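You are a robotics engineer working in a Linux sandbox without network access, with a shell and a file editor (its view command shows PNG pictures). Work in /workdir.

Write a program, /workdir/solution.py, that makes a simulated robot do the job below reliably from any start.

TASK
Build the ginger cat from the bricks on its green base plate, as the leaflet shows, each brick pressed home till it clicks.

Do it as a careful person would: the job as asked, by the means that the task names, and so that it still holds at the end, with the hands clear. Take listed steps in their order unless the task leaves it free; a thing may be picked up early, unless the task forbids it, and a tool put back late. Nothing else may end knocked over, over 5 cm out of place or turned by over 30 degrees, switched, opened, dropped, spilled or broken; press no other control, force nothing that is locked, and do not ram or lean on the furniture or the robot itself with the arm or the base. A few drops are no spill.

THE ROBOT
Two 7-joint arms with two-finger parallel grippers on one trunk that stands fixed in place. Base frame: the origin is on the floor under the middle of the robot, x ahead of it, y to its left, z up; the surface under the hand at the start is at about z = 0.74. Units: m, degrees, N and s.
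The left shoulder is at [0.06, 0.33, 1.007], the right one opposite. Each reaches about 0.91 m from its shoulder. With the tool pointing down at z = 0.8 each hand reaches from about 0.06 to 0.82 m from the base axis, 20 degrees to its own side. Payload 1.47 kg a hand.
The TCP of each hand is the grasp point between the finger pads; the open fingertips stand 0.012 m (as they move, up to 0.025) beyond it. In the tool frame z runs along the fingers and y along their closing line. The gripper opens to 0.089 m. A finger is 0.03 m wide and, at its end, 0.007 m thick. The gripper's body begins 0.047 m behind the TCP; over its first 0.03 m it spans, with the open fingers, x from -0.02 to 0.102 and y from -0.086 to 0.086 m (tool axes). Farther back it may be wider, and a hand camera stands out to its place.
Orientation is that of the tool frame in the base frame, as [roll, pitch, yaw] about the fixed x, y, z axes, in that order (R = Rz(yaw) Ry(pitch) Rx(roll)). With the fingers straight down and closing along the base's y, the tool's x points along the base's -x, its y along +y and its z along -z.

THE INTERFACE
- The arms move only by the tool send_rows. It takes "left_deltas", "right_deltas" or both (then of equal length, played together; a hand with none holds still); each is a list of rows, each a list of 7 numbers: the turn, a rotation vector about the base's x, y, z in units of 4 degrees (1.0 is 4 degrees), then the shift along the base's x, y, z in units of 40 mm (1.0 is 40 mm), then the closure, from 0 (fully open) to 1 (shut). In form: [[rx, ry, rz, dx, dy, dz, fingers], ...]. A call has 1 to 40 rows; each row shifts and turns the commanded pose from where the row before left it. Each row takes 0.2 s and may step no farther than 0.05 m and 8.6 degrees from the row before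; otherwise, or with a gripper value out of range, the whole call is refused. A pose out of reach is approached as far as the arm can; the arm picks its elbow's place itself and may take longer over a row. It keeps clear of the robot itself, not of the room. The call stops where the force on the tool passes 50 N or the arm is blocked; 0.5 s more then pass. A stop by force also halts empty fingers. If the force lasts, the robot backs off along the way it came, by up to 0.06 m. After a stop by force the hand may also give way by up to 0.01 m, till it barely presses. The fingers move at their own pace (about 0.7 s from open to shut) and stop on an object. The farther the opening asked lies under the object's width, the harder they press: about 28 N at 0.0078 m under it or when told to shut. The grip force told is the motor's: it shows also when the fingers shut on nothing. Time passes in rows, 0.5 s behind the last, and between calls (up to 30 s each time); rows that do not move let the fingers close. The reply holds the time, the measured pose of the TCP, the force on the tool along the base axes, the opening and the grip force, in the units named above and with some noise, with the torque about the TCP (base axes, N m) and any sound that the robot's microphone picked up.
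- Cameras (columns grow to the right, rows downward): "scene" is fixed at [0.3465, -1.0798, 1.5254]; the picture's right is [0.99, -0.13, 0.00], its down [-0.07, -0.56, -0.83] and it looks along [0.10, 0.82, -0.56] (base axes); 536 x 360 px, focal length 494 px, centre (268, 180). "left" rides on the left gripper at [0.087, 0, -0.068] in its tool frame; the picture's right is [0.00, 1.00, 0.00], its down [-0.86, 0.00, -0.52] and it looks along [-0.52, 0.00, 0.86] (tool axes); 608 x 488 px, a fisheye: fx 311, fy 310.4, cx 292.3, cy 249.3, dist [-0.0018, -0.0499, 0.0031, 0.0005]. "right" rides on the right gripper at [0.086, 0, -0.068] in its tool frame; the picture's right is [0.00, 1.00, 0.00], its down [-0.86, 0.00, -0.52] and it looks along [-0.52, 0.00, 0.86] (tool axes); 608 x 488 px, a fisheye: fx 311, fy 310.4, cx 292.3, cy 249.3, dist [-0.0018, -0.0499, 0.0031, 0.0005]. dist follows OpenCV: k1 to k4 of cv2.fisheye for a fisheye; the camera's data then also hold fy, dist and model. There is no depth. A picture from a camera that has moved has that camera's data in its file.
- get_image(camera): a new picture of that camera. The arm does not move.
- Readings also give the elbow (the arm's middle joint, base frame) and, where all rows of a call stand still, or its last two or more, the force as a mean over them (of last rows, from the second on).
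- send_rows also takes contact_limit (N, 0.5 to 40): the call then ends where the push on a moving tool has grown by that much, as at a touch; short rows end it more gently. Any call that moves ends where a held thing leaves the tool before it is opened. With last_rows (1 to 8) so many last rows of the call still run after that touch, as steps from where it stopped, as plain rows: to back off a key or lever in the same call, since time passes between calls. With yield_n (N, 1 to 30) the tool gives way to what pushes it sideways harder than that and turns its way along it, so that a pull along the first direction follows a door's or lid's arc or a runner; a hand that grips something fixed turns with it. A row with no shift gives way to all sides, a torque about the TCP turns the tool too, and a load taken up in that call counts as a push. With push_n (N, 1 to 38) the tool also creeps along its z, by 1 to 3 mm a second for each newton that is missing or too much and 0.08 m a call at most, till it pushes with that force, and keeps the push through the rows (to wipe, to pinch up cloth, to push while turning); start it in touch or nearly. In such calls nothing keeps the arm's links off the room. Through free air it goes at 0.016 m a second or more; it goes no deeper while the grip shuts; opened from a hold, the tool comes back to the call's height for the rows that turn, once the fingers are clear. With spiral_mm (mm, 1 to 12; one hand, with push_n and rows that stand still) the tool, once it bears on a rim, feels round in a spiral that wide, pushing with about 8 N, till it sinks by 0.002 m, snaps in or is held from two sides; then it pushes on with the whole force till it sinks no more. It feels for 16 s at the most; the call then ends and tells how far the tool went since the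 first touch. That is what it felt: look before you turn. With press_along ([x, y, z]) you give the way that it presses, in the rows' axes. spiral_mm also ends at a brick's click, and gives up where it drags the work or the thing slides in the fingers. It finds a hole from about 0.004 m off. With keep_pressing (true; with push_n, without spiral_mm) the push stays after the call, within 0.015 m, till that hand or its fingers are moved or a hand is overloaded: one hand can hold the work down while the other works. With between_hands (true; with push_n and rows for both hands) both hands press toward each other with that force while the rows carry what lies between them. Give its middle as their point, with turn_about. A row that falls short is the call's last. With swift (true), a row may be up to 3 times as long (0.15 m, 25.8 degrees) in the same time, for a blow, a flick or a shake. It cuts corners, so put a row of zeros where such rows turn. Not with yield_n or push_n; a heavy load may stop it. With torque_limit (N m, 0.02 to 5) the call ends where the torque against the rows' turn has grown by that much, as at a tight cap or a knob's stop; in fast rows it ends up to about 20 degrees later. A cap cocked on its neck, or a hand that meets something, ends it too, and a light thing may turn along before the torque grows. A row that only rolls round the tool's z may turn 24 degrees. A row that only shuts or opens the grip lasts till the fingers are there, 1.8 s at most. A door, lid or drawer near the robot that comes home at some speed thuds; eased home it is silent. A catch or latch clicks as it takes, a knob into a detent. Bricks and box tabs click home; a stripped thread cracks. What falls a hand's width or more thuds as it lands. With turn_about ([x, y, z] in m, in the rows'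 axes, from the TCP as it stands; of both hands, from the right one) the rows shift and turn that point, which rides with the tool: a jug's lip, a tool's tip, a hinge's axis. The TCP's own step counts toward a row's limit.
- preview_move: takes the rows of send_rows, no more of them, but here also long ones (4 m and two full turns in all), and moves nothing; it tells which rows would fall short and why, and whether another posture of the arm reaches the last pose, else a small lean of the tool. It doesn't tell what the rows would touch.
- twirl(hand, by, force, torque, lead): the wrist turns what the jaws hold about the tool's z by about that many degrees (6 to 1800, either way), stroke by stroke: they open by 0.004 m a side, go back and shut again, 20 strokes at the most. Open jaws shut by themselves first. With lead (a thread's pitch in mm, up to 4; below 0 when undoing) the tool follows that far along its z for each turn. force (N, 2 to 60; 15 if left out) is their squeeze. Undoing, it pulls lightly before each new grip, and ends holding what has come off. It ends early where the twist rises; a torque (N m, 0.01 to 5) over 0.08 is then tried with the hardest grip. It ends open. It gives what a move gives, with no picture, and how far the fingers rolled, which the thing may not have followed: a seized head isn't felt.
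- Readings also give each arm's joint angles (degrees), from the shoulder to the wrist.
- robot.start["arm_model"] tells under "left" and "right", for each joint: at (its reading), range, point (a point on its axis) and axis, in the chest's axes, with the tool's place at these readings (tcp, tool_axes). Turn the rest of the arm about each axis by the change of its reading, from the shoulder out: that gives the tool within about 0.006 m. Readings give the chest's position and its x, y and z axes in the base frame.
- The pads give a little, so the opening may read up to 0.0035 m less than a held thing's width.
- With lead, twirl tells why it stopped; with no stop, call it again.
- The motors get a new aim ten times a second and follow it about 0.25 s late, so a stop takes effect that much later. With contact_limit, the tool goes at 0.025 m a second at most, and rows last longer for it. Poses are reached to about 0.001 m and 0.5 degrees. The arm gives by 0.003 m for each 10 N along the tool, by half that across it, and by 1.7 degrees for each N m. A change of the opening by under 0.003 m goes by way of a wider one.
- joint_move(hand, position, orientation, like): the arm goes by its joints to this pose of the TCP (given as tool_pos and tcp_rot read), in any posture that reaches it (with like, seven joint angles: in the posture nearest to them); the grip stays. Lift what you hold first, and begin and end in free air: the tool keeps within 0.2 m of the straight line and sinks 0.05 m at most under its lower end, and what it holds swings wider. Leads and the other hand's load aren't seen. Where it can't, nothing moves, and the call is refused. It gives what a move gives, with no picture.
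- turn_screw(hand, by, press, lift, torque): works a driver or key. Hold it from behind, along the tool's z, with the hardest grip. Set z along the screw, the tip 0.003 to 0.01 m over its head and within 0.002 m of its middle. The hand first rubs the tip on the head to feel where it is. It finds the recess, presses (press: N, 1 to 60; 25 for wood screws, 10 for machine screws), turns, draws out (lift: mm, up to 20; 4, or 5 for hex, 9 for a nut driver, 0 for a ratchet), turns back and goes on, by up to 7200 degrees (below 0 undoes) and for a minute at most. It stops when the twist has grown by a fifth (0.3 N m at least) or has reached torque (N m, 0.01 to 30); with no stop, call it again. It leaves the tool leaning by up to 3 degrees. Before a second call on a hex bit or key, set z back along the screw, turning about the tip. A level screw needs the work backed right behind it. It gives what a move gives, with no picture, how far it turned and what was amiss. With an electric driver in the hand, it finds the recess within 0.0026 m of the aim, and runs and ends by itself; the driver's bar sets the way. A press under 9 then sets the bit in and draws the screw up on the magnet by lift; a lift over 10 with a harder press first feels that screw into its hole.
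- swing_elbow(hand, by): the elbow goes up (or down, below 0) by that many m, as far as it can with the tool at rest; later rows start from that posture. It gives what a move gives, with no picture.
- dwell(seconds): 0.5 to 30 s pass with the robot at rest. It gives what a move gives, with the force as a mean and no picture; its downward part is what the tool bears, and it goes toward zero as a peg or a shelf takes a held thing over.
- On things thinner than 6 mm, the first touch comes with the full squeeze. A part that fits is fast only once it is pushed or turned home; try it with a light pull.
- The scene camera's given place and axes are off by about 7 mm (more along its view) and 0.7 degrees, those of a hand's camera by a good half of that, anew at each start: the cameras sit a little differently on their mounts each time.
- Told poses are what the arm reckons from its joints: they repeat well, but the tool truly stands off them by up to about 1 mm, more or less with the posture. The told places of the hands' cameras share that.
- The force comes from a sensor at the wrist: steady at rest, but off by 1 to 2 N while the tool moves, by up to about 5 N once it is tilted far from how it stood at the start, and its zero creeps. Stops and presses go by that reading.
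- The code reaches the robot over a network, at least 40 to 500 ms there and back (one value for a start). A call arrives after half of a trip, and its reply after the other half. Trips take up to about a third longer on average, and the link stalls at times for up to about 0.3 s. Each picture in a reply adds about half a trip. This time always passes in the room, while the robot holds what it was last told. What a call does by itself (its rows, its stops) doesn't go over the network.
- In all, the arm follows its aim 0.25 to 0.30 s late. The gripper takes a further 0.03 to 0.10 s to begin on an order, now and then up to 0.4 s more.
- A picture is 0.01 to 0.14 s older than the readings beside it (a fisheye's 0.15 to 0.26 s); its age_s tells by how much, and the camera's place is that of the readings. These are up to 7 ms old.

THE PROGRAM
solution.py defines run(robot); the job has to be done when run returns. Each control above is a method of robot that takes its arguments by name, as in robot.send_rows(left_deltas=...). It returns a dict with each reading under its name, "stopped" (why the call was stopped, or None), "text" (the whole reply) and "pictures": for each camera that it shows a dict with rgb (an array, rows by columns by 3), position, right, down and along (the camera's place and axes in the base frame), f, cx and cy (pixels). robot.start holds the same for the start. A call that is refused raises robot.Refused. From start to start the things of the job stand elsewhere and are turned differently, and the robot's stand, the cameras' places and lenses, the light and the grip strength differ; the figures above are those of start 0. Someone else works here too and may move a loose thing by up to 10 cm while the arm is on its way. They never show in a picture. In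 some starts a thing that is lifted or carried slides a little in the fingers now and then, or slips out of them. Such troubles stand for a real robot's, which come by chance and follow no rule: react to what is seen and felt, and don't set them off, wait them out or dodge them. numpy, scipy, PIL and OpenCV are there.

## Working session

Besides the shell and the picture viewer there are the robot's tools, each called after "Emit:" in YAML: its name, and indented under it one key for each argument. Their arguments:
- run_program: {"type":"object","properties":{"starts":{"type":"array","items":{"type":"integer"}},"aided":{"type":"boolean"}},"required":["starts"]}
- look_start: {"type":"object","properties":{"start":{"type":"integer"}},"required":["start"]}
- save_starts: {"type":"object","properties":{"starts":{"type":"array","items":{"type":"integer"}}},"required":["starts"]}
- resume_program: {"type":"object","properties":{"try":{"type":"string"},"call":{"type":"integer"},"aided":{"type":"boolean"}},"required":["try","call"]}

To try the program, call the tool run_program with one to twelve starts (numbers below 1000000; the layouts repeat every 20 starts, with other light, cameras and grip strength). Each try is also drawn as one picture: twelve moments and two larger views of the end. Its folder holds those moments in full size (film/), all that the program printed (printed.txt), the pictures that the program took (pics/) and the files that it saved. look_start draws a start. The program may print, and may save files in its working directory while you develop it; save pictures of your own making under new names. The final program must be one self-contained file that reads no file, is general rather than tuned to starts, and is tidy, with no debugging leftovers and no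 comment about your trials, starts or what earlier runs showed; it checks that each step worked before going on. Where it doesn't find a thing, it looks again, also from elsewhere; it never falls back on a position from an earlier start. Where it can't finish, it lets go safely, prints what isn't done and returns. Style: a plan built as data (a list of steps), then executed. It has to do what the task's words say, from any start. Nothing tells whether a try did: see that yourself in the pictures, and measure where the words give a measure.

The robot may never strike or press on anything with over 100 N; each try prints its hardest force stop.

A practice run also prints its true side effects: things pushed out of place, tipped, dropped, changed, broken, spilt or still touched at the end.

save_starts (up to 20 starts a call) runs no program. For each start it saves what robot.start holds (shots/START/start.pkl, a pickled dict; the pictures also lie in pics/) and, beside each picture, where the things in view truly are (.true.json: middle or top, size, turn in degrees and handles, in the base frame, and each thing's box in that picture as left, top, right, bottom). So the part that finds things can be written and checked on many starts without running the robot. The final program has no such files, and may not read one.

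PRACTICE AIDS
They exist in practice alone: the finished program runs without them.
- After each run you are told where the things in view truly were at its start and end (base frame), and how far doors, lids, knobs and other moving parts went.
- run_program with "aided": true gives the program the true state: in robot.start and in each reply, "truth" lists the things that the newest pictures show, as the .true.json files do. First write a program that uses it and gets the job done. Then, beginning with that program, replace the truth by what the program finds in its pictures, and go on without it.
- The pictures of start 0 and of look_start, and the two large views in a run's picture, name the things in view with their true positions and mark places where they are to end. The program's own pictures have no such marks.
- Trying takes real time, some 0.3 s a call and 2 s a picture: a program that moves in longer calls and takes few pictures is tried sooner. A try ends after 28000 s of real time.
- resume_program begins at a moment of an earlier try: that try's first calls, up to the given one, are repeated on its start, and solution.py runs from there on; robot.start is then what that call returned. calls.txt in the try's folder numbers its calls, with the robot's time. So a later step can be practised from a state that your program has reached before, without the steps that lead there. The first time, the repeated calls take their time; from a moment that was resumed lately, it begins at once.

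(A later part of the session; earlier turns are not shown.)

Emit:
run_program:
  starts: [9]
  aided: true

```text
start 9: the program ran to its end; ended at 62 s after 44 calls; force stops 0; side effects: none; picture: runs/004_start9/film.png
truly, at the start (base frame, m): green base plate middle [0.454, -0.011, 0.745], turned -88.0 degrees; white two-by-two brick middle [0.284, -0.222, 0.752], turned 97.0 degrees; white two-by-two brick middle [0.597, -0.169, 0.752], turned 49.0 degrees; orange two-by-two brick middle [0.305, -0.025, 0.752], turned 94.0 degrees; orange two-by-two brick middle [0.479, -0.192, 0.752], turned -63.0 degrees; orange two-by-six brick middle [0.474, 0.318, 0.752], turned 157.0 degrees; orange two-by-two brick middle [0.472, -0.11, 0.752], turned 70.0 degrees; brown two-by-two brick middle [0.407, -0.241, 0.752], turned 16.0 degrees; white two-by-two brick middle [0.617, 0.142, 0.752], turned 160.0 degrees; orange two-by-two brick middle [0.589, -0.355, 0.752], turned -56.0 degrees; red two-by-two building plate middle [0.572, -0.047, 0.745], turned -16.0 degrees; brown two-by-two brick middle [0.593, 0.239, 0.752], turned -112.0 degrees; white two-by-four brick middle [0.459, 0.164, 0.752], turned -41.0 degrees; light green one-by-two brick middle [0.538, 0.032, 0.752], turned -17.0 degrees; orange two-by-two brick middle [0.637, 0.056, 0.752], turned -39.0 degrees; light green one-by-two brick middle [0.315, 0.249, 0.752], turned 58.0 degrees
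truly, at the end (base frame, m): green base plate middle [0.454, -0.011, 0.745], turned -88.0 degrees; white two-by-two brick middle [0.284, -0.222, 0.752], turned 97.0 degrees; white two-by-two brick middle [0.597, -0.169, 0.752], turned 49.0 degrees; orange two-by-two brick middle [0.305, -0.025, 0.752], turned 94.0 degrees; orange two-by-two brick middle [0.479, -0.192, 0.752], turned -63.0 degrees; orange two-by-six brick middle [0.474, 0.318, 0.752], turned 157.0 degrees; orange two-by-two brick middle [0.472, -0.11, 0.752], turned 70.0 degrees; brown two-by-two brick middle [0.407, -0.241, 0.752], turned 16.0 degrees; white two-by-two brick middle [0.617, 0.142, 0.752], turned 160.0 degrees; orange two-by-two brick middle [0.589, -0.355, 0.752], turned -56.0 degrees; red two-by-two building plate middle [0.572, -0.047, 0.745], turned -16.0 degrees; brown two-by-two brick middle [0.593, 0.239, 0.752], turned -112.0 degrees; white two-by-four brick middle [0.459, 0.164, 0.752], turned -41.0 degrees; light green one-by-two brick middle [0.538, 0.032, 0.752], turned -17.0 degrees; orange two-by-two brick middle [0.637, 0.056, 0.752], turned -39.0 degrees; light green one-by-two brick middle [0.315, 0.249, 0.752], turned 58.0 degrees
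0.032, 0.023]), ('orange two-by-six brick', [0.474, 0.318, 0.752], 157.0, [0.096, 0.032, 0.023]), ('orange two-by-two brick', [0.472, -0.11, 0.752], 70.0, [0.032, 0.032, 0.023]), ('brown two-by-two brick', [0.407, -0.241, 0.752], 16.0, [0.032, 0.032, 0.023]), ('white two-by-two brick', [0.617, 0.142, 0.752], 160.0, [0.032, 0.032, 0.023]), ('orange two-by-two brick', [0.589, -0.355, 0.752], -56.0, [0.032, 0.032, 0.023]), ('red two-by-two building plate', [0.572, -0.047, 0.745], -16.0, [0.032, 0.032, 0.011]), ('brown two-by-two brick', [0.593, 0.239, 0.752], -112.0, [0.032, 0.032, 0.023]), ('white two-by-four brick', [0.459, 0.164, 0.752], -41.0, [0.064, 0.032, 0.023]), ('light green one-by-two brick', [0.538, 0.032, 0.752], -17.0, [0.032, 0.016, 0.023]), ('orange two-by-two brick', [0.637, 0.056, 0.752], -39.0, [0.032, 0.032, 0.023]), ('light green one-by-two brick', [0.315, 0.249, 0.752], 58.0, [0.032, 0.016, 0.023])]
goto[ 0.454 -0.011  0.8  ] 62.0 None [0.4543, -0.0117, 0.8003] [179.8, 0.0, 92.6] F [-0.1, 0.3, -0.4] [-0.04, 0.0, 0.0] o 0.0887 0.0 ["right joints allow a turn about the tool's z of: [230.0, -160.0]"]
[-9.7, 32.3, 51.7, 117.9, -35.6, 46.4, -29.2]
[('green base plate', [0.454, -0.011, 0.745], -88.0, [0.128, 0.096, 0.011]), ('white two-by-two brick', [0.284, -0.222, 0.752], 97.0, [0.032, 0.032, 0.023]), ('white two-by-two brick', [0.597, -0.169, 0.752], 49.0, [0.032, 0.032, 0.023]), ('orange two-by-two brick', [0.305, -0.025, 0.752], 94.0, [0.032, 0.032, 0.023]), ('orange two-by-two brick', [0.479, -0.192, 0.752], -63.0, [0.032, 0.032, 0.023]), ('orange two-by-six brick', [0.474, 0.318, 0.752], 157.0, [0.096, 0.032, 0.023]), ('orange two-by-two brick', [0.472, -0.11, 0.752], 70.0, [0.032, 0.032, 0.023]), ('brown two-by-two brick', [0.407, -0.241, 0.752], 16.0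, [0.032, 0.032, 0.023]), ('white two-by-two brick', [0.617, 0.142, 0.752], 160.0, [0.032, 0.032, 0.023]), ('orange two-by-two brick', [0.589, -0.355, 0.752], -56.0, [0.032, 0.032, 0.023]), ('red two-by-two building plate', [0.572, -0.047, 0.745], -16.0, [0.032, 0.032, 0.011]), ('brown two-by-two brick', [0.593, 0.239, 0.752], -112.0, [0.032, 0.032, 0.023]), ('white two-by-four brick', [0.459, 0.164, 0.752], -41.0, [0.064, 0.032, 0.023]), ('light green one-by-two brick', [0.538, 0.032, 0.752], -17.0, [0.032, 0.016, 0.023]), ('orange two-by-two brick', [0.637, 0.056, 0.752], -39.0, [0.032, 0.032, 0.023]), ('light green one-by-two brick', [0.315, 0.249, 0.752], 58.0, [0.032, 0.016, 0.023])]
```

```bash
cd /workdir; grep -E '^(goto|small|g )|^\[-?[0-9]' runs/004_start9/printed.txt | sed "s/right joints allow a turn about the tool's z of://" | cut -c1-230; python3 -c "
import pickle,cv2,numpy as np
L=pickle.load(open('runs/004_start9/log.pkl','rb'))
print([(l['tag'],len(l['truth'])) for l in L])
I=[L[i]['pic']['rgb'] for i in (0,4,6,7,9,10)]
cv2.imwrite('m.png',np.vstack([np.hstack(I[:3]),np.hstack(I[3:])])[...,::-1])
"
```

```text
goto[0.35 0.5  1.05] 2.8 None [0.3502, 0.501, 1.0501] [-179.9, 0.2, -135.2] F [-0.2, 0.2, 0.0] [-0.04, -0.03, 0.0] o 0.0887 0.0 ["left joints allow a turn about the tool's z of: [90.0, -340.0]"]
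goto[ 0.55 -0.45  0.85] 5.3 None [0.5503, -0.4495, 0.8491] [-180.0, 0.0, 120.2] F [0.6, -0.1, -0.2] [-0.02, 0.07, 0.0] o 0.0887 0.0 [" [310.0, -80.0]"]
small 0.0003 6.2 None [0.5502, -0.4496, 0.8493] [180.0, 0.2, 120.2] F [0.0, 0.1, 0.1] [-0.02, 0.01, -0.01] o 0.0887 0.1 [" [310.0, -80.0]"]
small 0.0003 7.0 None [0.5502, -0.4496, 0.8492] [180.0, 0.2, 120.2] F [0.0, 0.2, 0.0] [-0.04, 0.01, -0.01] o 0.0887 0.1 [" [310.0, -80.0]"]
small 0.0003 7.8 None [0.551, -0.4495, 0.8493] [180.0, 0.2, 120.2] F [0.0, 0.2, -0.2] [-0.03, 0.01, -0.01] o 0.0887 0.0 [" [310.0, -80.0]"]
small 0.001 8.6 None [0.5523, -0.4498, 0.8494] [180.0, 0.2, 120.2] F [0.0, 0.2, 0.1] [-0.03, 0.01, -0.01] o 0.0887 0.0 [" [310.0, -80.0]"]
small -0.0003 9.4 None [0.5523, -0.4497, 0.8495] [180.0, 0.2, 120.2] F [0.0, 0.2, -0.2] [-0.04, 0.01, -0.01] o 0.0887 0.0 [" [310.0, -80.0]"]
small -0.0003 10.2 None [0.5513, -0.4494, 0.8495] [180.0, 0.2, 120.2] F [0.0, 0.1, 0.2] [-0.03, 0.01, -0.01] o 0.0887 0.0 [" [310.0, -80.0]"]
small -0.0003 11.0 None [0.5512, -0.4494, 0.8494] [180.0, 0.2, 120.2] F [0.1, 0.3, -0.1] [-0.04, 0.02, -0.01] o 0.0887 0.1 [" [310.0, -80.0]"]
small -0.001 11.8 None [0.5504, -0.4495, 0.8494] [180.0, 0.2, 120.2] F [0.0, 0.0, -0.1] [-0.01, 0.02, -0.01] o 0.0887 0.2 [" [310.0, -80.0]"]
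small 0 12.6 None [0.5504, -0.4496, 0.8494] [180.0, 0.2, 120.2] F [0.0, 0.2, -0.1] [-0.03, 0.01, -0.01] o 0.0887 0.2 [" [310.0, -80.0]"]
small 0 13.4 None [0.5504, -0.4495, 0.8494] [180.0, 0.2, 120.2] F [0.0, 0.3, 0.0] [-0.04, 0.0, -0.01] o 0.0887 0.0 [" [310.0, -80.0]"]
goto[ 0.55  -0.45   0.775] 14.6 None [0.5504, -0.4499, 0.7757] [180.0, -0.3, 120.2] F [0.1, 0.2, 0.2] [-0.03, 0.0, 0.0] o 0.0887 0.1 [" [350.0, -80.0]"]
g 15.6 None [0.5501, -0.4499, 0.7755] [-180.0, -0.3, 119.7] F [-0.1, 0.1, -0.2] [0.0, 0.0, -0.01] o 0.0887 0.1 [" [350.0, -80.0]"]
goto[ 0.55  -0.45   0.745] 21.4 stopped in row 26 (right hand): the force on the tool changed by as much as was asked; the commanded pose now lies on the row's line, as far along as the tool got [0.5502, -0.45, 0.7522] [-180.0, -0
goto[ 0.55  -0.45   0.775] 22.4 None [0.5498, -0.4502, 0.7751] [-179.8, 0.2, 119.9] F [0.1, 0.3, 0.1] [-0.04, 0.02, 0.0] o 0.0615 0.1 [" [350.0, -80.0]"]
g 23.4 None [0.5499, -0.4503, 0.775] [-179.8, 0.2, 119.9] F [0.1, 0.1, 0.1] [-0.03, 0.02, -0.01] o 0.0615 0.1 [" [350.0, -80.0]"]
goto[ 0.55  -0.45   0.745] 27.6 stopped in row 18 (right hand): the force on the tool changed by as much as was asked; the commanded pose now lies on the row's line, as far along as the tool got [0.5501, -0.4506, 0.7607] [-179.8, 
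goto[ 0.55  -0.45   0.775] 28.9 None [0.5491, -0.4493, 0.7747] [179.9, -0.1, 119.9] F [-0.1, 0.3, 0.0] [-0.05, -0.01, -0.01] o 0.049 0.1 [" [350.0, -80.0]"]
g 29.9 None [0.5492, -0.4492, 0.7747] [179.8, -0.1, 119.9] F [0.1, 0.0, -0.1] [0.0, 0.02, -0.01] o 0.049 0.0 [" [350.0, -80.0]"]
goto[ 0.55  -0.45   0.745] 33.3 stopped in row 14 (right hand): the force on the tool changed by as much as was asked; the commanded pose now lies on the row's line, as far along as the tool got [0.5496, -0.4497, 0.7629] [179.9, -
goto[ 0.55  -0.45   0.775] 34.7 None [0.5501, -0.4494, 0.7749] [179.9, -0.1, 119.9] F [-0.1, -0.1, 0.0] [0.01, -0.02, -0.01] o 0.0316 0.0 [" [350.0, -80.0]"]
g 35.7 None [0.5501, -0.4494, 0.7749] [179.9, -0.1, 119.9] F [0.0, 0.2, -0.1] [-0.03, 0.0, 0.0] o 0.0316 0.0 [" [350.0, -80.0]"]
goto[ 0.55  -0.45   0.745] 38.8 stopped in row 12 (right hand): the force on the tool changed by as much as was asked; the commanded pose now lies on the row's line, as far along as the tool got [0.5504, -0.4499, 0.7647] [179.9, -
goto[ 0.55  -0.45   0.775] 40.1 None [0.5496, -0.4498, 0.7743] [-179.8, 0.3, 120.4] F [-0.1, 0.1, 0.0] [0.0, -0.01, -0.01] o 0.0 22.8 [" [350.0, -80.0]"]
g 41.1 None [0.5495, -0.4498, 0.7743] [-179.8, 0.3, 120.4] F [-0.1, 0.0, 0.0] [0.0, -0.01, -0.01] o 0.0 23.0 [" [350.0, -80.0]"]
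goto[ 0.55  -0.45   0.745] 44.3 stopped in row 13 (right hand): the force on the tool changed by as much as was asked; the commanded pose now lies on the row's line, as far along as the tool got [0.55, -0.45, 0.7644] [-179.8, 0.3,
goto[ 0.55 -0.45  0.86] 45.7 None [0.5488, -0.4495, 0.86] [179.9, -0.3, 119.5] F [-0.1, 0.2, -0.5] [-0.03, -0.01, 0.0] o 0.0887 0.0 [" [310.0, -80.0]"]
goto[ 0.454 -0.011  0.86 ] 49.3 None [0.4553, -0.012, 0.8595] [180.0, 0.4, 92.2] F [0.1, -0.1, -0.2] [0.0, 0.0, -0.01] o 0.0887 0.0 [" [220.0, -160.0]"]
[-11.4, 24.2, 54.5, 116.0, -25.4, 52.4, -35.3]
goto[ 0.454 -0.011  0.86 ] 51.6 None [0.4537, -0.011, 0.861] [179.8, -0.3, 150.0] F [-0.3, 0.0, 0.1] [0.0, -0.03, -0.01] o 0.0887 0.1 [" [280.0, -100.0]"]
[-20.6, 31.2, 66.0, 115.6, -34.5, 55.8, -87.0]
goto[ 0.454 -0.011  0.86 ] 55.4 None [0.4534, -0.0107, 0.8595] [-179.8, 0.1, 29.9] F [0.1, -0.1, 0.0] [0.03, 0.02, 0.0] o 0.0887 0.1 [" [160.0, -220.0]"]
[-1.7, 19.6, 43.4, 116.9, -17.3, 50.0, 21.4]
goto[ 0.454 -0.011  0.86 ] 57.9 None [0.4546, -0.0116, 0.86] [-179.9, 0.0, -40.2] F [-0.1, 0.5, 0.2] [-0.07, -0.01, 0.0] o 0.0887 0.0 [" [90.0, -290.0]"]
[7.6, 17.1, 33.1, 117.2, -12.3, 48.9, 87.9]
goto[ 0.454 -0.011  0.8  ] 62.0 None [0.4543, -0.0117, 0.8003] [179.8, 0.0, 92.6] F [-0.1, 0.3, -0.4] [-0.04, 0.0, 0.0] o 0.0887 0.0 [" [230.0, -160.0]"]
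[-9.7, 32.3, 51.7, 117.9, -35.6, 46.4, -29.2]
[('a', 16), ('g0', 16), ('g0.3', 16), ('g0.45', 16), ('g0.64', 16), ('g1', 16), ('plate', 16), ('plate', 16), ('plate', 16), ('plate', 16), ('plate', 16)]
```

View /workdir/m.png

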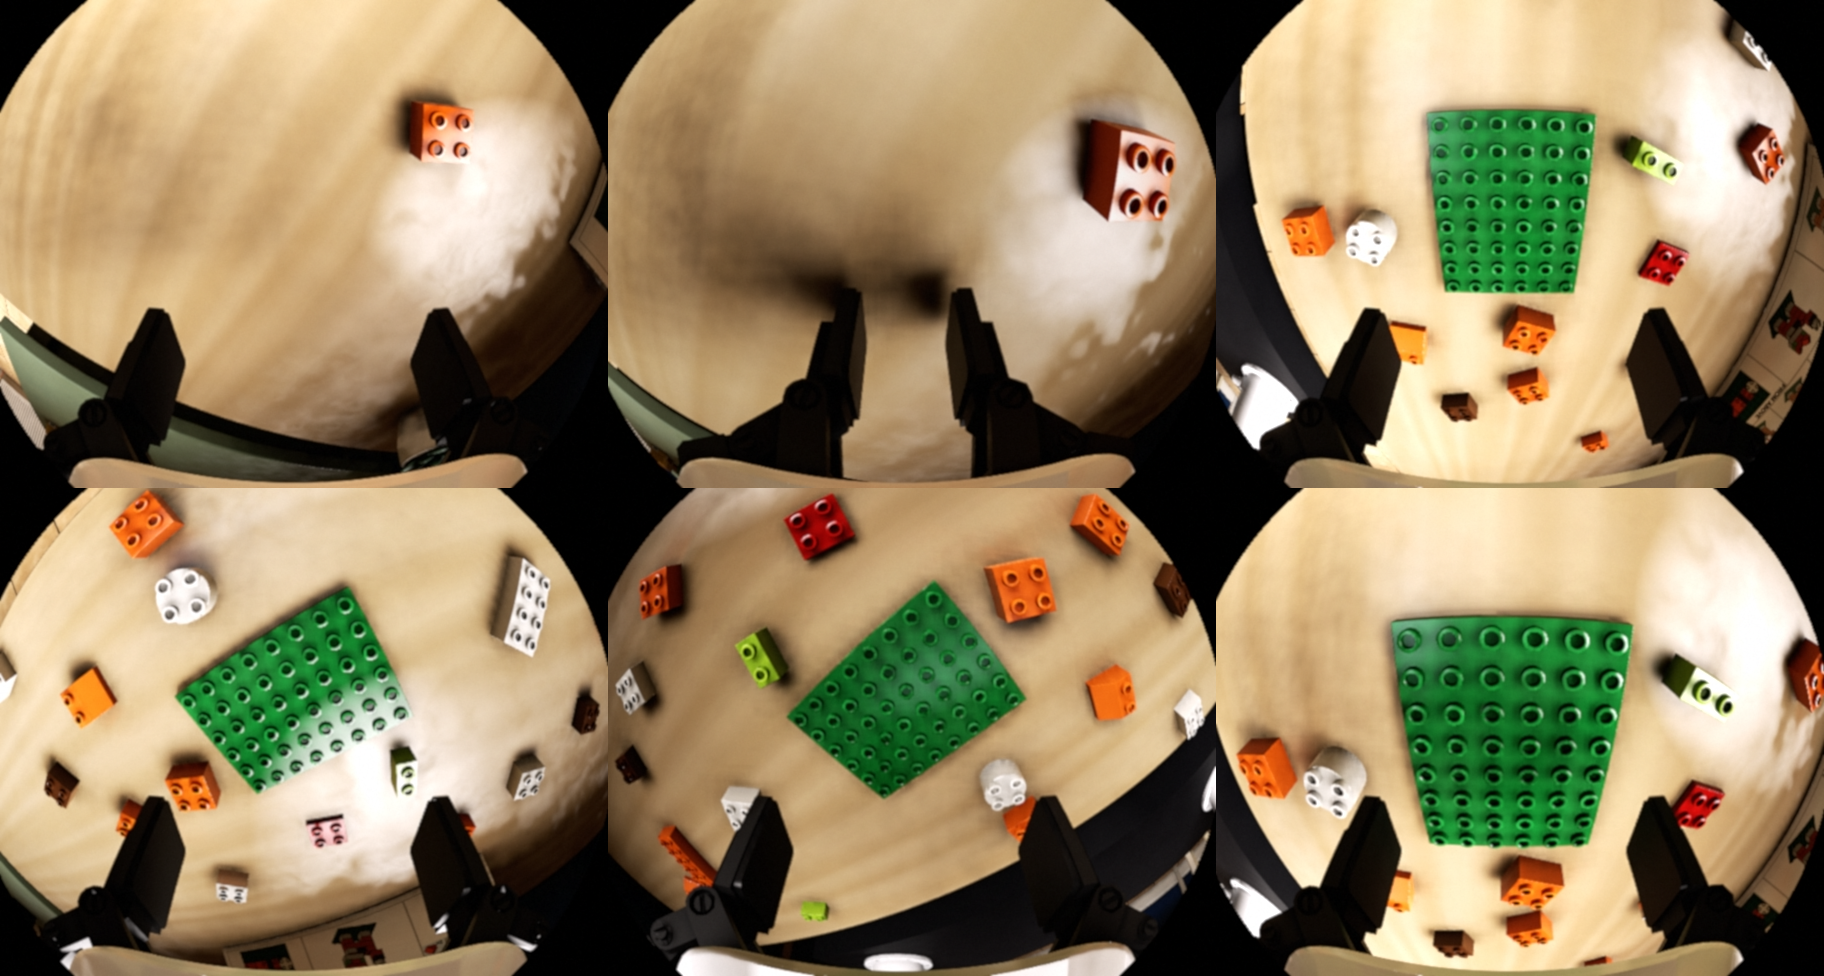

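```bash
cd /workdir
cat > solution.py <<'E'
import numpy as np, time, pickle
from scipy.spatial.transform import Rotation as Ro
H=0.0192
def run(robot):
    st={'r':robot.start,'truth':robot.start['truth']}; log=[]
    cmd={h:[np.array(robot.start[h+'_tool_pos']),0.] for h in('left','right')}
    def show(tag,r,h):
        extra=[l for l in r['text'].split('\n') if not l.startswith(('left','right','chest','clock'))]
        print(tag,r['clock'],r[h+'_tool_pos'],r[h+'_tcp_rot'],'F',r[h+'_contact_force'],r[h+'_moment'],'o',r[h+'_opening'],r[h+'_gripper_force'],extra,flush=True)
    def send(h,rows,tag='',**k):
        st['r']=r=robot.send_rows(**{h+'_deltas':rows},**k)
        if tag or r['stopped']: show(tag,r,h)
        if r['stopped'] or 'push_n' in k: cmd[h][0]=np.array(r[h+'_tool_pos'])
        return r
    def goto(h,p,psi,g=0,step=0.035,tag='',**k):
        p0,a0=cmd[h]
        d=np.array(p)-p0; w=psi-a0
        n=int(max(1,np.ceil(np.linalg.norm(d)/step),np.ceil(abs(w)/8)))
        cmd[h]=[np.array(p,float),psi]
        return send(h,[[0,0,w/n/4]+list(d/n/0.04)+[g]]*n,tag and tag+str(np.round(p,4)),**k)
    def pic(h,tag):
        r=robot.get_image(camera=h); log.append(dict(tag=tag,hand=h,pic=r['pictures'][h],read={k:v for k,v in st['r'].items() if k not in('pictures','truth')},truth=r.get('truth')))
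        st['truth']=r['truth']; return r
    T=robot.start['truth']; P=T[0]; c=np.array(P['centre'][:2]); a=P['yaw']; e=np.array([np.cos(np.radians(a)),np.sin(np.radians(a))])
    plan=[(1,2,0),(2,-2,0),(3,2,1),(4,-2,1),(5,0,2),(8,2,3),(7,0,3),(6,-2,3),(10,2,4),(9,-3,4),(12,2,4+1/3),(11,-3,5),(14,2,5+1/3),(13,3.5,5+1/3),(15,0.5,5+1/3)]
    park={'left':([0.35,0.45,1.0],90),'right':([0.35,-0.45,1.0],-90)}
    goto('left',*park['left']); goto('right',*park['right']); last=None
    for i,u,lv in plan:
        t=T[i]; x,y,_=t['centre']; h='left' if y>0.15 else 'right'
        if last and last!=h: goto(last,*park[last])
        last=h
        print('=====',t['name'],h)
        mid=90 if h=='left' else -90; sym=90 if 'two-by-two' in t['name'] else 180
        yaw=t['yaw']+(90 if 'one-by' in t['name'] else 0)
        psi=mid+(yaw-mid+sym/2)%sym-sym/2
        pp=mid+(a-mid+90)%180-90
        lift=0.001 if 'plate' in t['name'] else (0.0065 if lv==0 else 0.004)
        zb=0.7464+lv*H; zs=max(zb+0.08,0.84)
        goto(h,[x,y,zs],psi,0.35); goto(h,[x,y,0.81],psi,0.35); pic(h,'pick%d'%i)
        goto(h,[x,y,0.7647+lift],psi,0.35,0.01,tag='down')
        send(h,[[0]*6+[1]],'close')
        goto(h,[x,y,zs],psi,1)
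        q=c+e*u*0.016; z=zb+0.0247+lift
        goto(h,[*q,zs],pp,1); goto(h,[*q,z+0.03],pp,1); pic(h,'hover%d'%i)
        goto(h,[*q,z+0.007],pp,1,0.006,tag='near'); r=pic(h,'near%d'%i)
        print(r['truth'][i])
        r=send(h,[[0]*6+[1]]*2,'press',push_n=25,spiral_mm=3); print('seat',z,r['stopped'],[k for k in r if not k.startswith(('left','right'))] if i==1 else '')
        r=pic(h,'pressed%d'%i); print(r['truth'][i],r['truth'][0])
        send(h,[[0]*6+[0.45]],'open')
        goto(h,[*cmd[h][0][:2],zs+0.02],pp,0.45,tag='up')
    pickle.dump(log,open('log.pkl','wb'))
E
```

```text
(no output)
```

Emit:
run_program:
  starts: [9]
  aided: true

```text
start 9: the program ran to its end; ended at 469 s after 232 calls; force stops 0; side effects: none; picture: runs/005_start9/film.png
truly, at the start (base frame, m): green base plate middle [0.454, -0.011, 0.745], turned -88.0 degrees; white two-by-two brick middle [0.284, -0.222, 0.752], turned 97.0 degrees; white two-by-two brick middle [0.597, -0.169, 0.752], turned 49.0 degrees; orange two-by-two brick middle [0.305, -0.025, 0.752], turned 94.0 degrees; orange two-by-two brick middle [0.479, -0.192, 0.752], turned -63.0 degrees; orange two-by-six brick middle [0.474, 0.318, 0.752], turned 157.0 degrees; orange two-by-two brick middle [0.472, -0.11, 0.752], turned 70.0 degrees; brown two-by-two brick middle [0.407, -0.241, 0.752], turned 16.0 degrees; white two-by-two brick middle [0.617, 0.142, 0.752], turned 160.0 degrees; orange two-by-two brick middle [0.589, -0.355, 0.752], turned -56.0 degrees; red two-by-two building plate middle [0.572, -0.047, 0.745], turned -16.0 degrees; brown two-by-two brick middle [0.593, 0.239, 0.752], turned -112.0 degrees; white two-by-four brick middle [0.459, 0.164,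 0.752], turned -41.0 degrees; light green one-by-two brick middle [0.538, 0.032, 0.752], turned -17.0 degrees; orange two-by-two brick middle [0.637, 0.056, 0.752], turned -39.0 degrees; light green one-by-two brick middle [0.315, 0.249, 0.752], turned 58.0 degrees
truly, at the end (base frame, m): green base plate middle [0.385, -0.066, 0.745], turned -87.0 degrees; white two-by-two brick middle [0.389, -0.097, 0.763], turned 94.0 degrees; white two-by-two brick middle [0.383, -0.034, 0.759], turned 93.0 degrees; orange two-by-two brick middle [0.594, -0.015, 0.759], turned 118.0 degrees; orange two-by-two brick middle [0.414, -0.047, 0.767], turned -90.0 degrees; orange two-by-six brick middle [0.476, -0.102, 0.766], turned 108.0 degrees; orange two-by-two brick middle [0.428, 0.026, 0.756], turned -111.0 degrees; brown two-by-two brick middle [0.376, -0.066, 0.772], turned -86.0 degrees; white two-by-two brick middle [0.505, -0.056, 0.752], turned 53.0 degrees; orange two-by-two brick middle [0.445, 0.087, 0.752], turned -90.0 degrees; red two-by-two building plate middle [0.585, -0.049, 0.745], turned -19.0 degrees; brown two-by-two brick middle [0.443, 0.052, 0.756], turned -117.0 degrees; white two-by-four brick middle [0.469, -0.045, 0.752], turned -104.0 degrees; light green one-by-two brick middle [0.426, -0.096, 0.762], turned 30.0 degrees; orange two-by-two brick middle [0.636, 0.057, 0.752], turned -41.0 degrees; light green one-by-two brick middle [0.441, -0.024, 0.76], turned -4.0 degrees
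n[0.538  0.032  0.7687] 412.6 [0.5395, 0.0322, 0.7697] [-177.7, 6.9, 75.0] F [1.6, -0.1, 3.4] [0.04, 0.04, -0.02] o 0.0612 1.1 []
close 414.3 [0.5386, 0.0332, 0.7702] [-177.5, 6.7, 75.1] F [0.5, -0.3, 3.9] [0.11, 0.13, 0.0] o 0.0428 19.0 []
near[ 0.456  -0.067   0.8845] 421.3 [0.456, -0.0665, 0.8832] [-177.4, 7.0, 94.0] F [0.7, -0.2, -0.2] [0.03, 0.11, -0.01] o 0.0428 18.6 []
{'name': 'light green one-by-two brick', 'centre': [0.435, -0.095, 0.762], 'size': [0.032, 0.016, 0.023], 'yaw': 28.0, 'tilt': 0, 'foot_top_z': [0.751, 0.774]}
press 434.0 [0.4533, -0.0766, 0.8046] [-177.4, 7.0, 94.0] F [0.4, -0.2, -0.5] [0.03, 0.08, -0.02] o 0.0428 18.2 []
seat 0.8775 None 
{'name': 'light green one-by-two brick', 'centre': [0.435, -0.095, 0.762], 'size': [0.032, 0.016, 0.023], 'yaw': 28.0, 'tilt': 0, 'foot_top_z': [0.751, 0.774]} {'name': 'green base plate', 'centre': [0.397, -0.064, 0.745], 'size': [0.128, 0.096, 0.011], 'yaw': -89.0, 'tilt': 0, 'foot_top_z': [0.74, 0.751]}
open 435.3 [0.4537, -0.0757, 0.8058] [-177.5, 6.9, 94.0] F [0.4, 0.5, 2.6] [0.09, 0.07, -0.01] o 0.0503 0.3 []
up[ 0.4533 -0.0766  0.9488] 436.9 [0.4535, -0.0764, 0.9478] [-177.4, 7.0, 94.0] F [0.5, -0.4, -0.5] [0.04, 0.08, -0.03] o 0.049 0.1 []
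===== light green one-by-two brick left
down[0.315  0.249  0.7687] 445.2 [0.3135, 0.2497, 0.7656] [175.2, -3.4, -33.0] F [0.1, 0.4, -0.1] [-0.08, -0.02, 0.02] o 0.0575 0.2 []
close 446.9 [0.3152, 0.2493, 0.7685] [175.9, -3.7, -32.9] F [-0.7, 1.3, 5.4] [0.02, -0.05, 0.03] o 0.0316 26.9 []
near[ 0.4543 -0.019   0.8845] 453.6 [0.4534, -0.019, 0.8813] [175.7, -3.6, -88.9] F [0.1, 0.4, -0.4] [-0.09, -0.01, 0.03] o 0.0316 26.2 []
{'name': 'light green one-by-two brick', 'centre': [0.453, -0.019, 0.866], 'size': [0.032, 0.016, 0.023], 'yaw': 1.0, 'tilt': 3, 'foot_top_z': [0.853, 0.878]}
press 466.4 [0.4476, -0.0236, 0.8015] [175.6, -3.6, -88.9] F [0.1, 0.3, -0.1] [-0.06, 0.0, 0.03] o 0.0316 27.0 []
seat 0.8775 None 
{'name': 'light green one-by-two brick', 'centre': [0.448, -0.023, 0.786], 'size': [0.032, 0.016, 0.023], 'yaw': 1.0, 'tilt': 4, 'foot_top_z': [0.773, 0.798]} {'name': 'green base plate', 'centre': [0.39, -0.065, 0.745], 'size': [0.128, 0.096, 0.011], 'yaw': -89.0, 'tilt': 0, 'foot_top_z': [0.74, 0.751]}
open 467.5 [0.4476, -0.0236, 0.8016] [175.6, -3.6, -88.9] F [0.0, 0.4, -0.2] [-0.07, -0.02, 0.03] o 0.0483 0.0 []
up[ 0.4476 -0.0236  0.9488] 469.1 [0.4474, -0.0233, 0.9492] [175.7, -3.6, -88.9] F [0.0, 0.6, -0.4] [-0.12, 0.0, 0.03] o 0.0483 0.1 []
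```

```bash
cd /workdir; head -52 runs/005_start9/printed.txt | sed -E "s/'size': \[[^]]*\], //g; s/'name': //g" | cut -c1-420
```

```text
===== white two-by-two brick right
down[ 0.284  -0.222   0.7712] 10.8 [0.285, -0.2221, 0.7709] [-179.9, 0.0, 97.1] F [0.3, 0.4, 0.1] [-0.06, 0.05, 0.01] o 0.0581 0.0 []
close 12.2 [0.2841, -0.2223, 0.7708] [-179.9, 0.0, 97.1] F [0.0, 0.1, -0.2] [-0.01, 0.01, -0.01] o 0.0316 27.8 []
near[ 0.4551 -0.043   0.7846] 17.7 [0.4556, -0.0424, 0.7842] [179.9, 0.1, 91.9] F [0.2, 0.3, -0.1] [-0.05, 0.04, -0.01] o 0.0316 27.8 []
{'white two-by-two brick', 'centre': [0.456, -0.042, 0.765], 'yaw': 92.0, 'tilt': 0, 'foot_top_z': [0.753, 0.777]}
press 35.2 [0.4532, -0.0419, 0.7814] [179.7, 0.0, 91.1] F [0.6, -2.6, 9.6] [-0.11, 0.09, 0.04] o 0.0316 27.5 ['the right tool went since the first touch: [-0.0031, 0.0001, 0.0]']
seat 0.7775999999999998 None ['stopped', 'text', 'clock', 'the right tool went since the first touch', 'chest position', 'chest axes', 'truth', 'pictures']
{'white two-by-two brick', 'centre': [0.453, -0.041, 0.762], 'yaw': 91.0, 'tilt': 0, 'foot_top_z': [0.751, 0.774]} {'green base plate', 'centre': [0.45, -0.012, 0.745], 'yaw': -89.0, 'tilt': 0, 'foot_top_z': [0.74, 0.751]}
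open 36.8 [0.453, -0.0417, 0.7813] [179.9, 0.0, 91.2] F [-0.1, 0.1, -0.2] [-0.02, -0.02, -0.01] o 0.0483 0.1 []
up[ 0.4532 -0.0419  0.86  ] 38.0 [0.4501, -0.0422, 0.8553] [179.8, 0.0, 91.9] F [-0.1, 0.0, 0.3] [-0.01, -0.01, 0.0] o 0.0483 0.0 []
===== white two-by-two brick right
down[ 0.597  -0.169   0.7712] 42.2 [0.5946, -0.1692, 0.7666] [180.0, 0.1, 49.1] F [0.0, -0.2, 0.1] [0.02, -0.01, 0.0] o 0.0575 0.0 []
close 43.4 [0.5947, -0.1692, 0.7667] [180.0, 0.0, 49.1] F [0.2, -0.1, 0.5] [0.01, 0.02, 0.0] o 0.032 27.8 []
near[0.4529 0.021  0.7846] 48.8 [0.4506, 0.0207, 0.7799] [179.9, 0.0, 91.7] F [0.0, 0.0, 0.3] [0.0, -0.01, 0.0] o 0.0316 28.0 []
{'white two-by-two brick', 'centre': [0.451, 0.023, 0.765], 'yaw': 92.0, 'tilt': 1, 'foot_top_z': [0.753, 0.777]}
press 66.3 [0.4472, 0.0216, 0.7771] [-179.9, -0.2, 90.8] F [0.9, -2.1, 9.0] [0.04, 0.14, 0.01] o 0.0316 27.9 ['the right tool went since the first touch: [-0.0038, 0.0004, 0.0]']
seat 0.7775999999999998 None 
{'white two-by-two brick', 'centre': [0.447, 0.024, 0.762], 'yaw': 91.0, 'tilt': 0, 'foot_top_z': [0.75, 0.774]} {'green base plate', 'centre': [0.447, -0.011, 0.745], 'yaw': -88.0, 'tilt': 0, 'foot_top_z': [0.74, 0.751]}
open 67.8 [0.4469, 0.0216, 0.777] [-179.9, -0.2, 90.8] F [0.2, 0.2, -0.3] [-0.03, 0.04, -0.01] o 0.049 0.0 []
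up[0.4472 0.0216 0.86  ] 69.0 [0.4444, 0.0213, 0.8539] [179.9, 0.0, 91.8] F [0.4, 0.3, -0.4] [-0.08, 0.06, 0.0] o 0.049 0.0 []
===== orange two-by-two brick right
down[ 0.305  -0.025   0.7687] 73.4 [0.3067, -0.0212, 0.7706] [178.5, -0.3, 93.6] F [0.6, -0.3, 15.4] [0.09, -0.44, -0.02] o 0.0595 3.4 []
close 74.6 [0.303, -0.0242, 0.7649] [-179.9, 0.0, 94.0] F [-2.7, -1.1, 6.6] [-0.11, 0.0, -0.06] o 0.0316 27.7 []
near[ 0.4551 -0.043   0.8013] 79.8 [0.4532, -0.0413, 0.7986] [-179.9, -0.1, 92.0] F [-1.6, 0.4, 6.8] [0.04, 0.1, 0.0] o 0.0316 27.8 []
{'orange two-by-two brick', 'centre': [0.453, -0.042, 0.786], 'yaw': 92.0, 'tilt': 0, 'foot_top_z': [0.774, 0.797]}
press 96.7 [0.4493, -0.0411, 0.7988] [179.7, -0.1, 91.2] F [1.1, -1.0, 7.7] [-0.01, 0.15, 0.0] o 0.0316 28.1 ['the right tool went since the first touch: [-0.004, 0.0002, 0.0001]']
seat 0.7943 None 
{'orange two-by-two brick', 'centre': [0.449, -0.042, 0.786], 'yaw': 91.0, 'tilt': 0, 'foot_top_z': [0.774, 0.797]} {'green base plate', 'centre': [0.444, -0.01, 0.745], 'yaw': -89.0, 'tilt': 0, 'foot_top_z': [0.74, 0.751]}
open 98.2 [0.449, -0.0412, 0.7987] [179.8, -0.1, 91.2] F [0.1, 0.0, -0.1] [0.0, 0.02, -0.01] o 0.049 0.1 []
up[ 0.4493 -0.0411  0.8656] 99.2 [0.4466, -0.0409, 0.8614] [179.8, -0.1, 92.1] F [-0.3, 0.0, -0.4] [0.0, -0.02, -0.01] o 0.049 0.2 []
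===== orange two-by-two brick right
down[ 0.479  -0.192   0.7687] 103.8 [0.4772, -0.1925, 0.7642] [-180.0, -0.1, 117.1] F [0.4, 0.3, -0.1] [-0.03, 0.07, 0.0] o 0.0575 0.0 []
close 105.5 [0.4767, -0.1923, 0.7652] [-180.0, -0.1, 117.0] F [-0.2, -0.3, 2.8] [-0.02, 0.08, -0.01] o 0.0316 28.2 []
near[0.4529 0.021  0.8013] 111.1 [0.4514, 0.0208, 0.799] [179.8, 0.0, 92.2] F [-1.0, -0.8, 5.9] [-0.02, 0.13, 0.0] o 0.0316 28.1 []
{'orange two-by-two brick', 'centre': [0.452, 0.021, 0.786], 'yaw': -88.0, 'tilt': 0, 'foot_top_z': [0.774, 0.797]}
press 128.0 [0.4484, 0.0209, 0.7989] [179.8, 0.0, 91.3] F [1.7, -1.6, 7.9] [0.02, 0.02, 0.01] o 0.0316 27.9 ['the right tool went since the first touch: [-0.0035, 0.0, 0.0]']
seat 0.7943 None 
{'orange two-by-two brick', 'centre': [0.448, 0.021, 0.786], 'yaw': -89.0, 'tilt': 0, 'foot_top_z': [0.774, 0.797]} {'green base plate', 'centre': [0.44, -0.01, 0.745], 'yaw': -88.0, 'tilt': 0, 'foot_top_z': [0.74, 0.751]}
open 129.6 [0.4479, 0.0208, 0.7988] [179.9, 0.0, 91.3] F [0.0, -0.1, -0.1] [0.01, 0.0, -0.02] o 0.049 0.1 []
up[0.4484 0.0209 0.8656] 130.6 [0.4452, 0.0221, 0.8615] [179.9, 0.0, 92.1] F [0.1, 0.2, 0.0] [-0.01, 0.02, -0.02] o 0.049 0.0 []
===== orange two-by-six brick left
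down[0.474  0.318  0.7687] 140.3 [0.4737, 0.3176, 0.7686] [179.9, 0.1, -23.1] F [0.0, 0.4, -0.2] [-0.07, 0.0, 0.0] o 0.0581 0.0 []
close 142.0 [0.4739, 0.3181, 0.7684] [179.9, 0.0, -23.1] F [0.1, 0.0, 0.0] [-0.01, -0.01, 0.01] o 0.0316 27.6 []
near[ 0.454  -0.011   0.8205] 149.7 [0.4549, -0.0114, 0.8254] [179.8, 0.1, -88.0] F [-1.9, 2.4, 9.8] [0.08, 0.21, 0.0] o 0.0316 27.5 []
{'orange two-by-six brick', 'centre': [0.456, -0.011, 0.809], 'yaw': 92.0, 'tilt': 0, 'foot_top_z': [0.797, 0.821]}
press 163.2 [0.4559, -0.0092, 0.8212] [-179.5, -0.1, -87.5] F [-0.4, 0.1, 0.9] [0.06, -0.03, 0.02] o 0.0316 27.8 ['the left tool went since the first touch: [0.001, 0.0022, -0.0044]', 'heard: click', 'stopped in row 2 (left hand): it sank and bears again, or is held from two sides; the commanded pose is now the measured one']
seat 0.8134999999999999 stopped in row 2 (left hand): it sank and bears again, or is held from two sides; the commanded pose is now the measured one 
{'orange two-by-six brick', 'centre': [0.457, -0.009, 0.805], 'yaw': 92.0, 'tilt': 1, 'foot_top_z': [0.792, 0.818]} {'green base plate', 'centre': [0.435, -0.007, 0.745], 'yaw': -88.0, 'tilt': 0, 'foot_top_z': [0.74, 0.751]}
open 164.3 [0.456, -0.0092, 0.8211] [-179.5, -0.1, -87.5] F [-0.2, 0.0, -0.2] [0.0, -0.04, 0.01] o 0.049 0.0 []
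up[ 0.4559 -0.0092  0.8848] 165.3 [0.4556, -0.0089, 0.8846] [-179.4, -0.2, -87.5] F [-0.4, 0.3, -0.5] [-0.06, -0.07, 0.01] o 0.049 0.1 []
===== white two-by-two brick right
down[0.617  0.142  0.7687] 176.3 [0.6069, 0.1276, 0.7666] [-180.0, -0.1, 71.1] F [0.0, 0.1, 0.1] [-0.01, 0.0, -0.01] o 0.0575 0.0 []
```

```bash
cd /workdir
cat > dev/exphead.py <<'E'
import numpy as np, time, pickle
from scipy.spatial.transform import Rotation as Ro
H=0.0192
def run(robot):
    st={'r':robot.start,'truth':robot.start['truth']}; log=[]
    psi0={'left':0.,'right':0.}
    def show(tag,r,h):
        extra=[l[:70] for l in r['text'].split('\n') if not l.startswith(('left','right','chest','clock'))]
        print(tag,r[h+'_tool_pos'],r[h+'_tcp_rot'],'F',r[h+'_contact_force'],r[h+'_moment'],'o',r[h+'_opening'],r[h+'_gripper_force'],extra,flush=True)
    def send(h,rows,tag='',**k):
        st['r']=r=robot.send_rows(**{h+'_deltas':rows},**k)
        if tag or r['stopped'] or 'heard' in r['text']: show(tag,r,h)
        return r
    def pos(h): return np.array(st['r'][h+'_tool_pos'])
    def goto(h,p,psi,g=0,step=0.035,tag='',**k):
        d=np.array(p)-pos(h); w=psi-psi0[h]
        e=np.degrees((Ro.from_euler('xyz',[180,0,180+psi0[h]],degrees=True)*Ro.from_euler('xyz',st['r'][h+'_tcp_rot'],degrees=True).inv()).as_rotvec())
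        n=int(max(1,np.ceil(np.linalg.norm(d)/step),np.ceil(abs(w)/8)))
        psi0[h]=psi
        pre=[list(e/4)+[0,0,0,g]] if np.linalg.norm(e)>0.5 else []
        return send(h,pre+[[0,0,w/n/4]+list(d/n/0.04)+[g]]*n,tag and tag+str(np.round(p,4)),**k)
    def pic(h,tag):
        r=robot.get_image(camera=h); log.append(dict(tag=tag,hand=h,pic=r['pictures'][h],read={k:v for k,v in st['r'].items() if k not in('pictures','truth')},truth=r.get('truth')))
        st['truth']=r['truth']; return r
    def tr(r,*ii): print('   truth',[(r['truth'][i]['centre'],r['truth'][i]['yaw'],r['truth'][i]['tilt']) for i in ii])
    T=robot.start['truth']
    park={'left':([0.35,0.45,1.0],90),'right':([0.35,-0.45,1.0],-90)}
    goto('left',*park['left']); goto('right',*park['right']); last=None
E
cp dev/exphead.py solution.py; cat >> solution.py <<'E'
    plan=[(1,3,2,0,0,0),(2,3,-2,1,0,0),(3,1,2,0,1.5,0),(4,1,-2,2,0,0),(6,-1,2,0,2.5,0),(7,-1,-2,0,0,4),(9,-3,2,3,0,0),(10,3,2,0,0,0)]
    for i,u,v,du,dv,da in plan:
        t=T[i]; x,y,_=t['centre']; h='right'; lv=1 if i==10 else 0
        print('=====',t['name'],du,dv,da)
        mid=-90; sym=90
        psi=mid+(t['yaw']-mid+sym/2)%sym-sym/2
        lift=0.001 if 'plate' in t['name'] else 0.0065
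        zb=0.7464+lv*H; zs=max(zb+0.08,0.84)
        goto(h,[x,y,zs],psi,0.35); goto(h,[x,y,0.80],psi,0.35)
        goto(h,[x,y,0.7647+lift],psi,0.35,0.01)
        r=send(h,[[0]*6+[1]],'close'); tr(r,i); zg=pos(h)[2]
        r=goto(h,[x,y,zs],psi,1); tr(r,i)
        P=r['truth'][0]; c=np.array(P['centre'][:2]); a=P['yaw']; e=np.array([np.cos(np.radians(a)),np.sin(np.radians(a))]); f=np.array([-e[1],e[0]])
        pp=mid+(a-mid+90)%180-90+da
        q=c+e*(u*0.016+du/1000)+f*(v*0.016+dv/1000); z=zb-0.74+zg
        goto(h,[*q,zs],pp,1); goto(h,[*q,z+0.02],pp,1)
        r=goto(h,[*q,z+0.007],pp,1,0.006,tag='near'); tr(r,i,0)
        if i in(1,4):
            for k in range(14):
                r=send(h,[[0]*5+[-0.001/0.04,1]],'step')
                if r[h+'_contact_force'][2]>30: break
        r=send(h,[[0]*5+[-0.001/0.04,1]]*22,'press',contact_limit=max(1,35-r[h+'_contact_force'][2])); print('seat',z)
        r=pic(h,'pressed%d'%i); tr(r,i,0)
        send(h,[[0]*5+[0.004/0.04,1]]*2,'relax')
        send(h,[[0]*6+[0.45]],'open')
        r=goto(h,[*pos(h)[:2],zs+0.02],pp,0.45); tr(r,i,0)
    pickle.dump(log,open('log.pkl','wb'))
E
```

```text
(no output)
```

Emit:
run_program:
  starts: [9]
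  aided: true

```text
start 9: the program ran to its end; ended at 177 s after 130 calls; force stops 0; side effects: none; picture: runs/006_start9/film.png
truly, at the start (base frame, m): green base plate middle [0.454, -0.011, 0.745], turned -88.0 degrees; white two-by-two brick middle [0.284, -0.222, 0.752], turned 97.0 degrees; white two-by-two brick middle [0.597, -0.169, 0.752], turned 49.0 degrees; orange two-by-two brick middle [0.305, -0.025, 0.752], turned 94.0 degrees; orange two-by-two brick middle [0.479, -0.192, 0.752], turned -63.0 degrees; orange two-by-six brick middle [0.474, 0.318, 0.752], turned 157.0 degrees; orange two-by-two brick middle [0.472, -0.11, 0.752], turned 70.0 degrees; brown two-by-two brick middle [0.407, -0.241, 0.752], turned 16.0 degrees; white two-by-two brick middle [0.617, 0.142, 0.752], turned 160.0 degrees; orange two-by-two brick middle [0.589, -0.355, 0.752], turned -56.0 degrees; red two-by-two building plate middle [0.572, -0.047, 0.745], turned -16.0 degrees; brown two-by-two brick middle [0.593, 0.239, 0.752], turned -112.0 degrees; white two-by-four brick middle [0.459, 0.164, 0.752], turned -41.0 degrees; light green one-by-two brick middle [0.538, 0.032, 0.752], turned -17.0 degrees; orange two-by-two brick middle [0.637, 0.056, 0.752], turned -39.0 degrees; light green one-by-two brick middle [0.315, 0.249, 0.752], turned 58.0 degrees
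truly, at the end (base frame, m): green base plate middle [0.48, -0.017, 0.745], turned -86.0 degrees; white two-by-two brick middle [0.515, -0.063, 0.758], turned 94.0 degrees; white two-by-two brick middle [0.451, -0.067, 0.758], turned 94.0 degrees; orange two-by-two brick middle [0.513, -0.03, 0.762], turned 94.0 degrees; orange two-by-two brick middle [0.474, -0.248, 0.752], turned -66.0 degrees; orange two-by-six brick middle [0.474, 0.318, 0.752], turned 157.0 degrees; orange two-by-two brick middle [0.511, 0.002, 0.762], turned 94.0 degrees; brown two-by-two brick middle [0.447, -0.003, 0.762], turned 4.0 degrees; white two-by-two brick middle [0.617, 0.142, 0.752], turned 160.0 degrees; orange two-by-two brick middle [0.507, 0.055, 0.757], turned -86.0 degrees; red two-by-two building plate middle [0.515, -0.063, 0.771], turned 4.0 degrees; brown two-by-two brick middle [0.593, 0.239, 0.752], turned -112.0 degrees; white two-by-four brick middle [0.459, 0.164, 0.752], turned -41.0 degrees; light green one-by-two brick middle [0.548, 0.032, 0.752], turned -18.0 degrees; orange two-by-two brick middle [0.637, 0.056, 0.752], turned -39.0 degrees; light green one-by-two brick middle [0.315, 0.249, 0.752], turned 58.0 degrees
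], 6.0, 0), ([0.469, -0.003, 0.745], -88.0, 0)]
press [0.4394, 0.0145, 0.7795] [-180.0, -0.6, 96.0] F [-7.7, -4.8, 31.2] [-0.1, 0.28, -0.15] o 0.0316 27.4 []
seat 0.7776
   truth [([0.44, 0.014, 0.762], 6.0, 1), ([0.472, 0.0, 0.745], -88.0, 0)]
relax [0.4394, 0.0146, 0.7795] [179.8, -0.6, 96.0] F [-1.8, -0.3, 15.1] [0.05, 0.11, -0.15] o 0.0316 27.6 []
open [0.4395, 0.0146, 0.7795] [179.8, -0.6, 96.0] F [0.0, 0.1, -0.1] [-0.01, 0.0, -0.01] o 0.0483 0.0 []
   truth [([0.44, 0.014, 0.762], 4.0, 1), ([0.473, 0.001, 0.745], -86.0, 0)]
===== orange two-by-two brick 3 0 0
close [0.5886, -0.3545, 0.7713] [-179.8, -0.1, 124.0] F [0.2, 0.1, 0.2] [-0.01, 0.04, -0.01] o 0.0316 27.8 []
   truth [([0.589, -0.355, 0.752], -56.0, 0)]
   truth [([0.589, -0.355, 0.821], -56.0, 0)]
near[0.5018 0.0481 0.7847] [0.5015, 0.0458, 0.7812] [179.9, -0.2, 94.2] F [-1.2, 0.1, 5.7] [-0.08, -0.04, -0.03] o 0.0316 27.6 []
   truth [([0.501, 0.046, 0.762], -86.0, 0), ([0.472, -0.021, 0.745], -89.0, 0)]
press [0.504, 0.0479, 0.7781] [179.6, 0.0, 93.8] F [-0.4, -0.4, 0.9] [-0.01, -0.01, -0.02] o 0.0316 27.8 ['stopped in row 21 (right hand): the force on the tool changed by as mu']
seat 0.7777
   truth [([0.504, 0.048, 0.761], -86.0, 6), ([0.476, -0.019, 0.745], -86.0, 0)]
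relax [0.5049, 0.0483, 0.786] [179.6, 0.0, 93.9] F [0.0, 0.0, -0.3] [0.0, 0.01, -0.02] o 0.0316 28.5 []
open [0.5048, 0.0483, 0.7859] [179.6, 0.0, 93.9] F [0.0, 0.0, 0.4] [0.01, 0.0, -0.01] o 0.049 0.0 []
   truth [([0.504, 0.053, 0.757], -87.0, 22), ([0.477, -0.019, 0.745], -86.0, 0)]
===== red two-by-two building plate 0 0 0
close [0.5716, -0.047, 0.7657] [179.7, 0.1, 74.0] F [0.2, 0.2, 0.2] [-0.03, 0.02, 0.0] o 0.0316 28.0 []
   truth [([0.572, -0.047, 0.745], -16.0, 0)]
   truth [([0.572, -0.047, 0.825], -16.0, 0)]
near[ 0.5123 -0.0647  0.7983] [0.512, -0.0647, 0.7976] [180.0, -0.2, 93.7] F [0.4, 0.0, -0.2] [0.0, 0.05, -0.01] o 0.0316 27.9 []
   truth [([0.512, -0.064, 0.777], 4.0, 0), ([0.477, -0.019, 0.745], -86.0, 0)]
press [0.5149, -0.0631, 0.7908] [179.8, -0.6, 93.8] F [-7.0, -4.5, 28.0] [0.01, 0.24, 0.03] o 0.0316 28.0 ['heard: click']
seat 0.7913
   truth [([0.515, -0.063, 0.771], 4.0, 0), ([0.48, -0.017, 0.745], -86.0, 0)]
relax [0.5149, -0.0631, 0.7909] [179.7, -0.6, 93.8] F [0.1, -1.0, 11.6] [0.09, 0.08, 0.02] o 0.0316 28.3 []
open [0.5146, -0.063, 0.7909] [179.7, -0.6, 93.8] F [0.4, -0.1, -0.2] [0.03, 0.06, -0.01] o 0.0493 0.1 []
   truth [([0.515, -0.063, 0.771], 4.0, 0), ([0.48, -0.017, 0.745], -86.0, 0)]
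```

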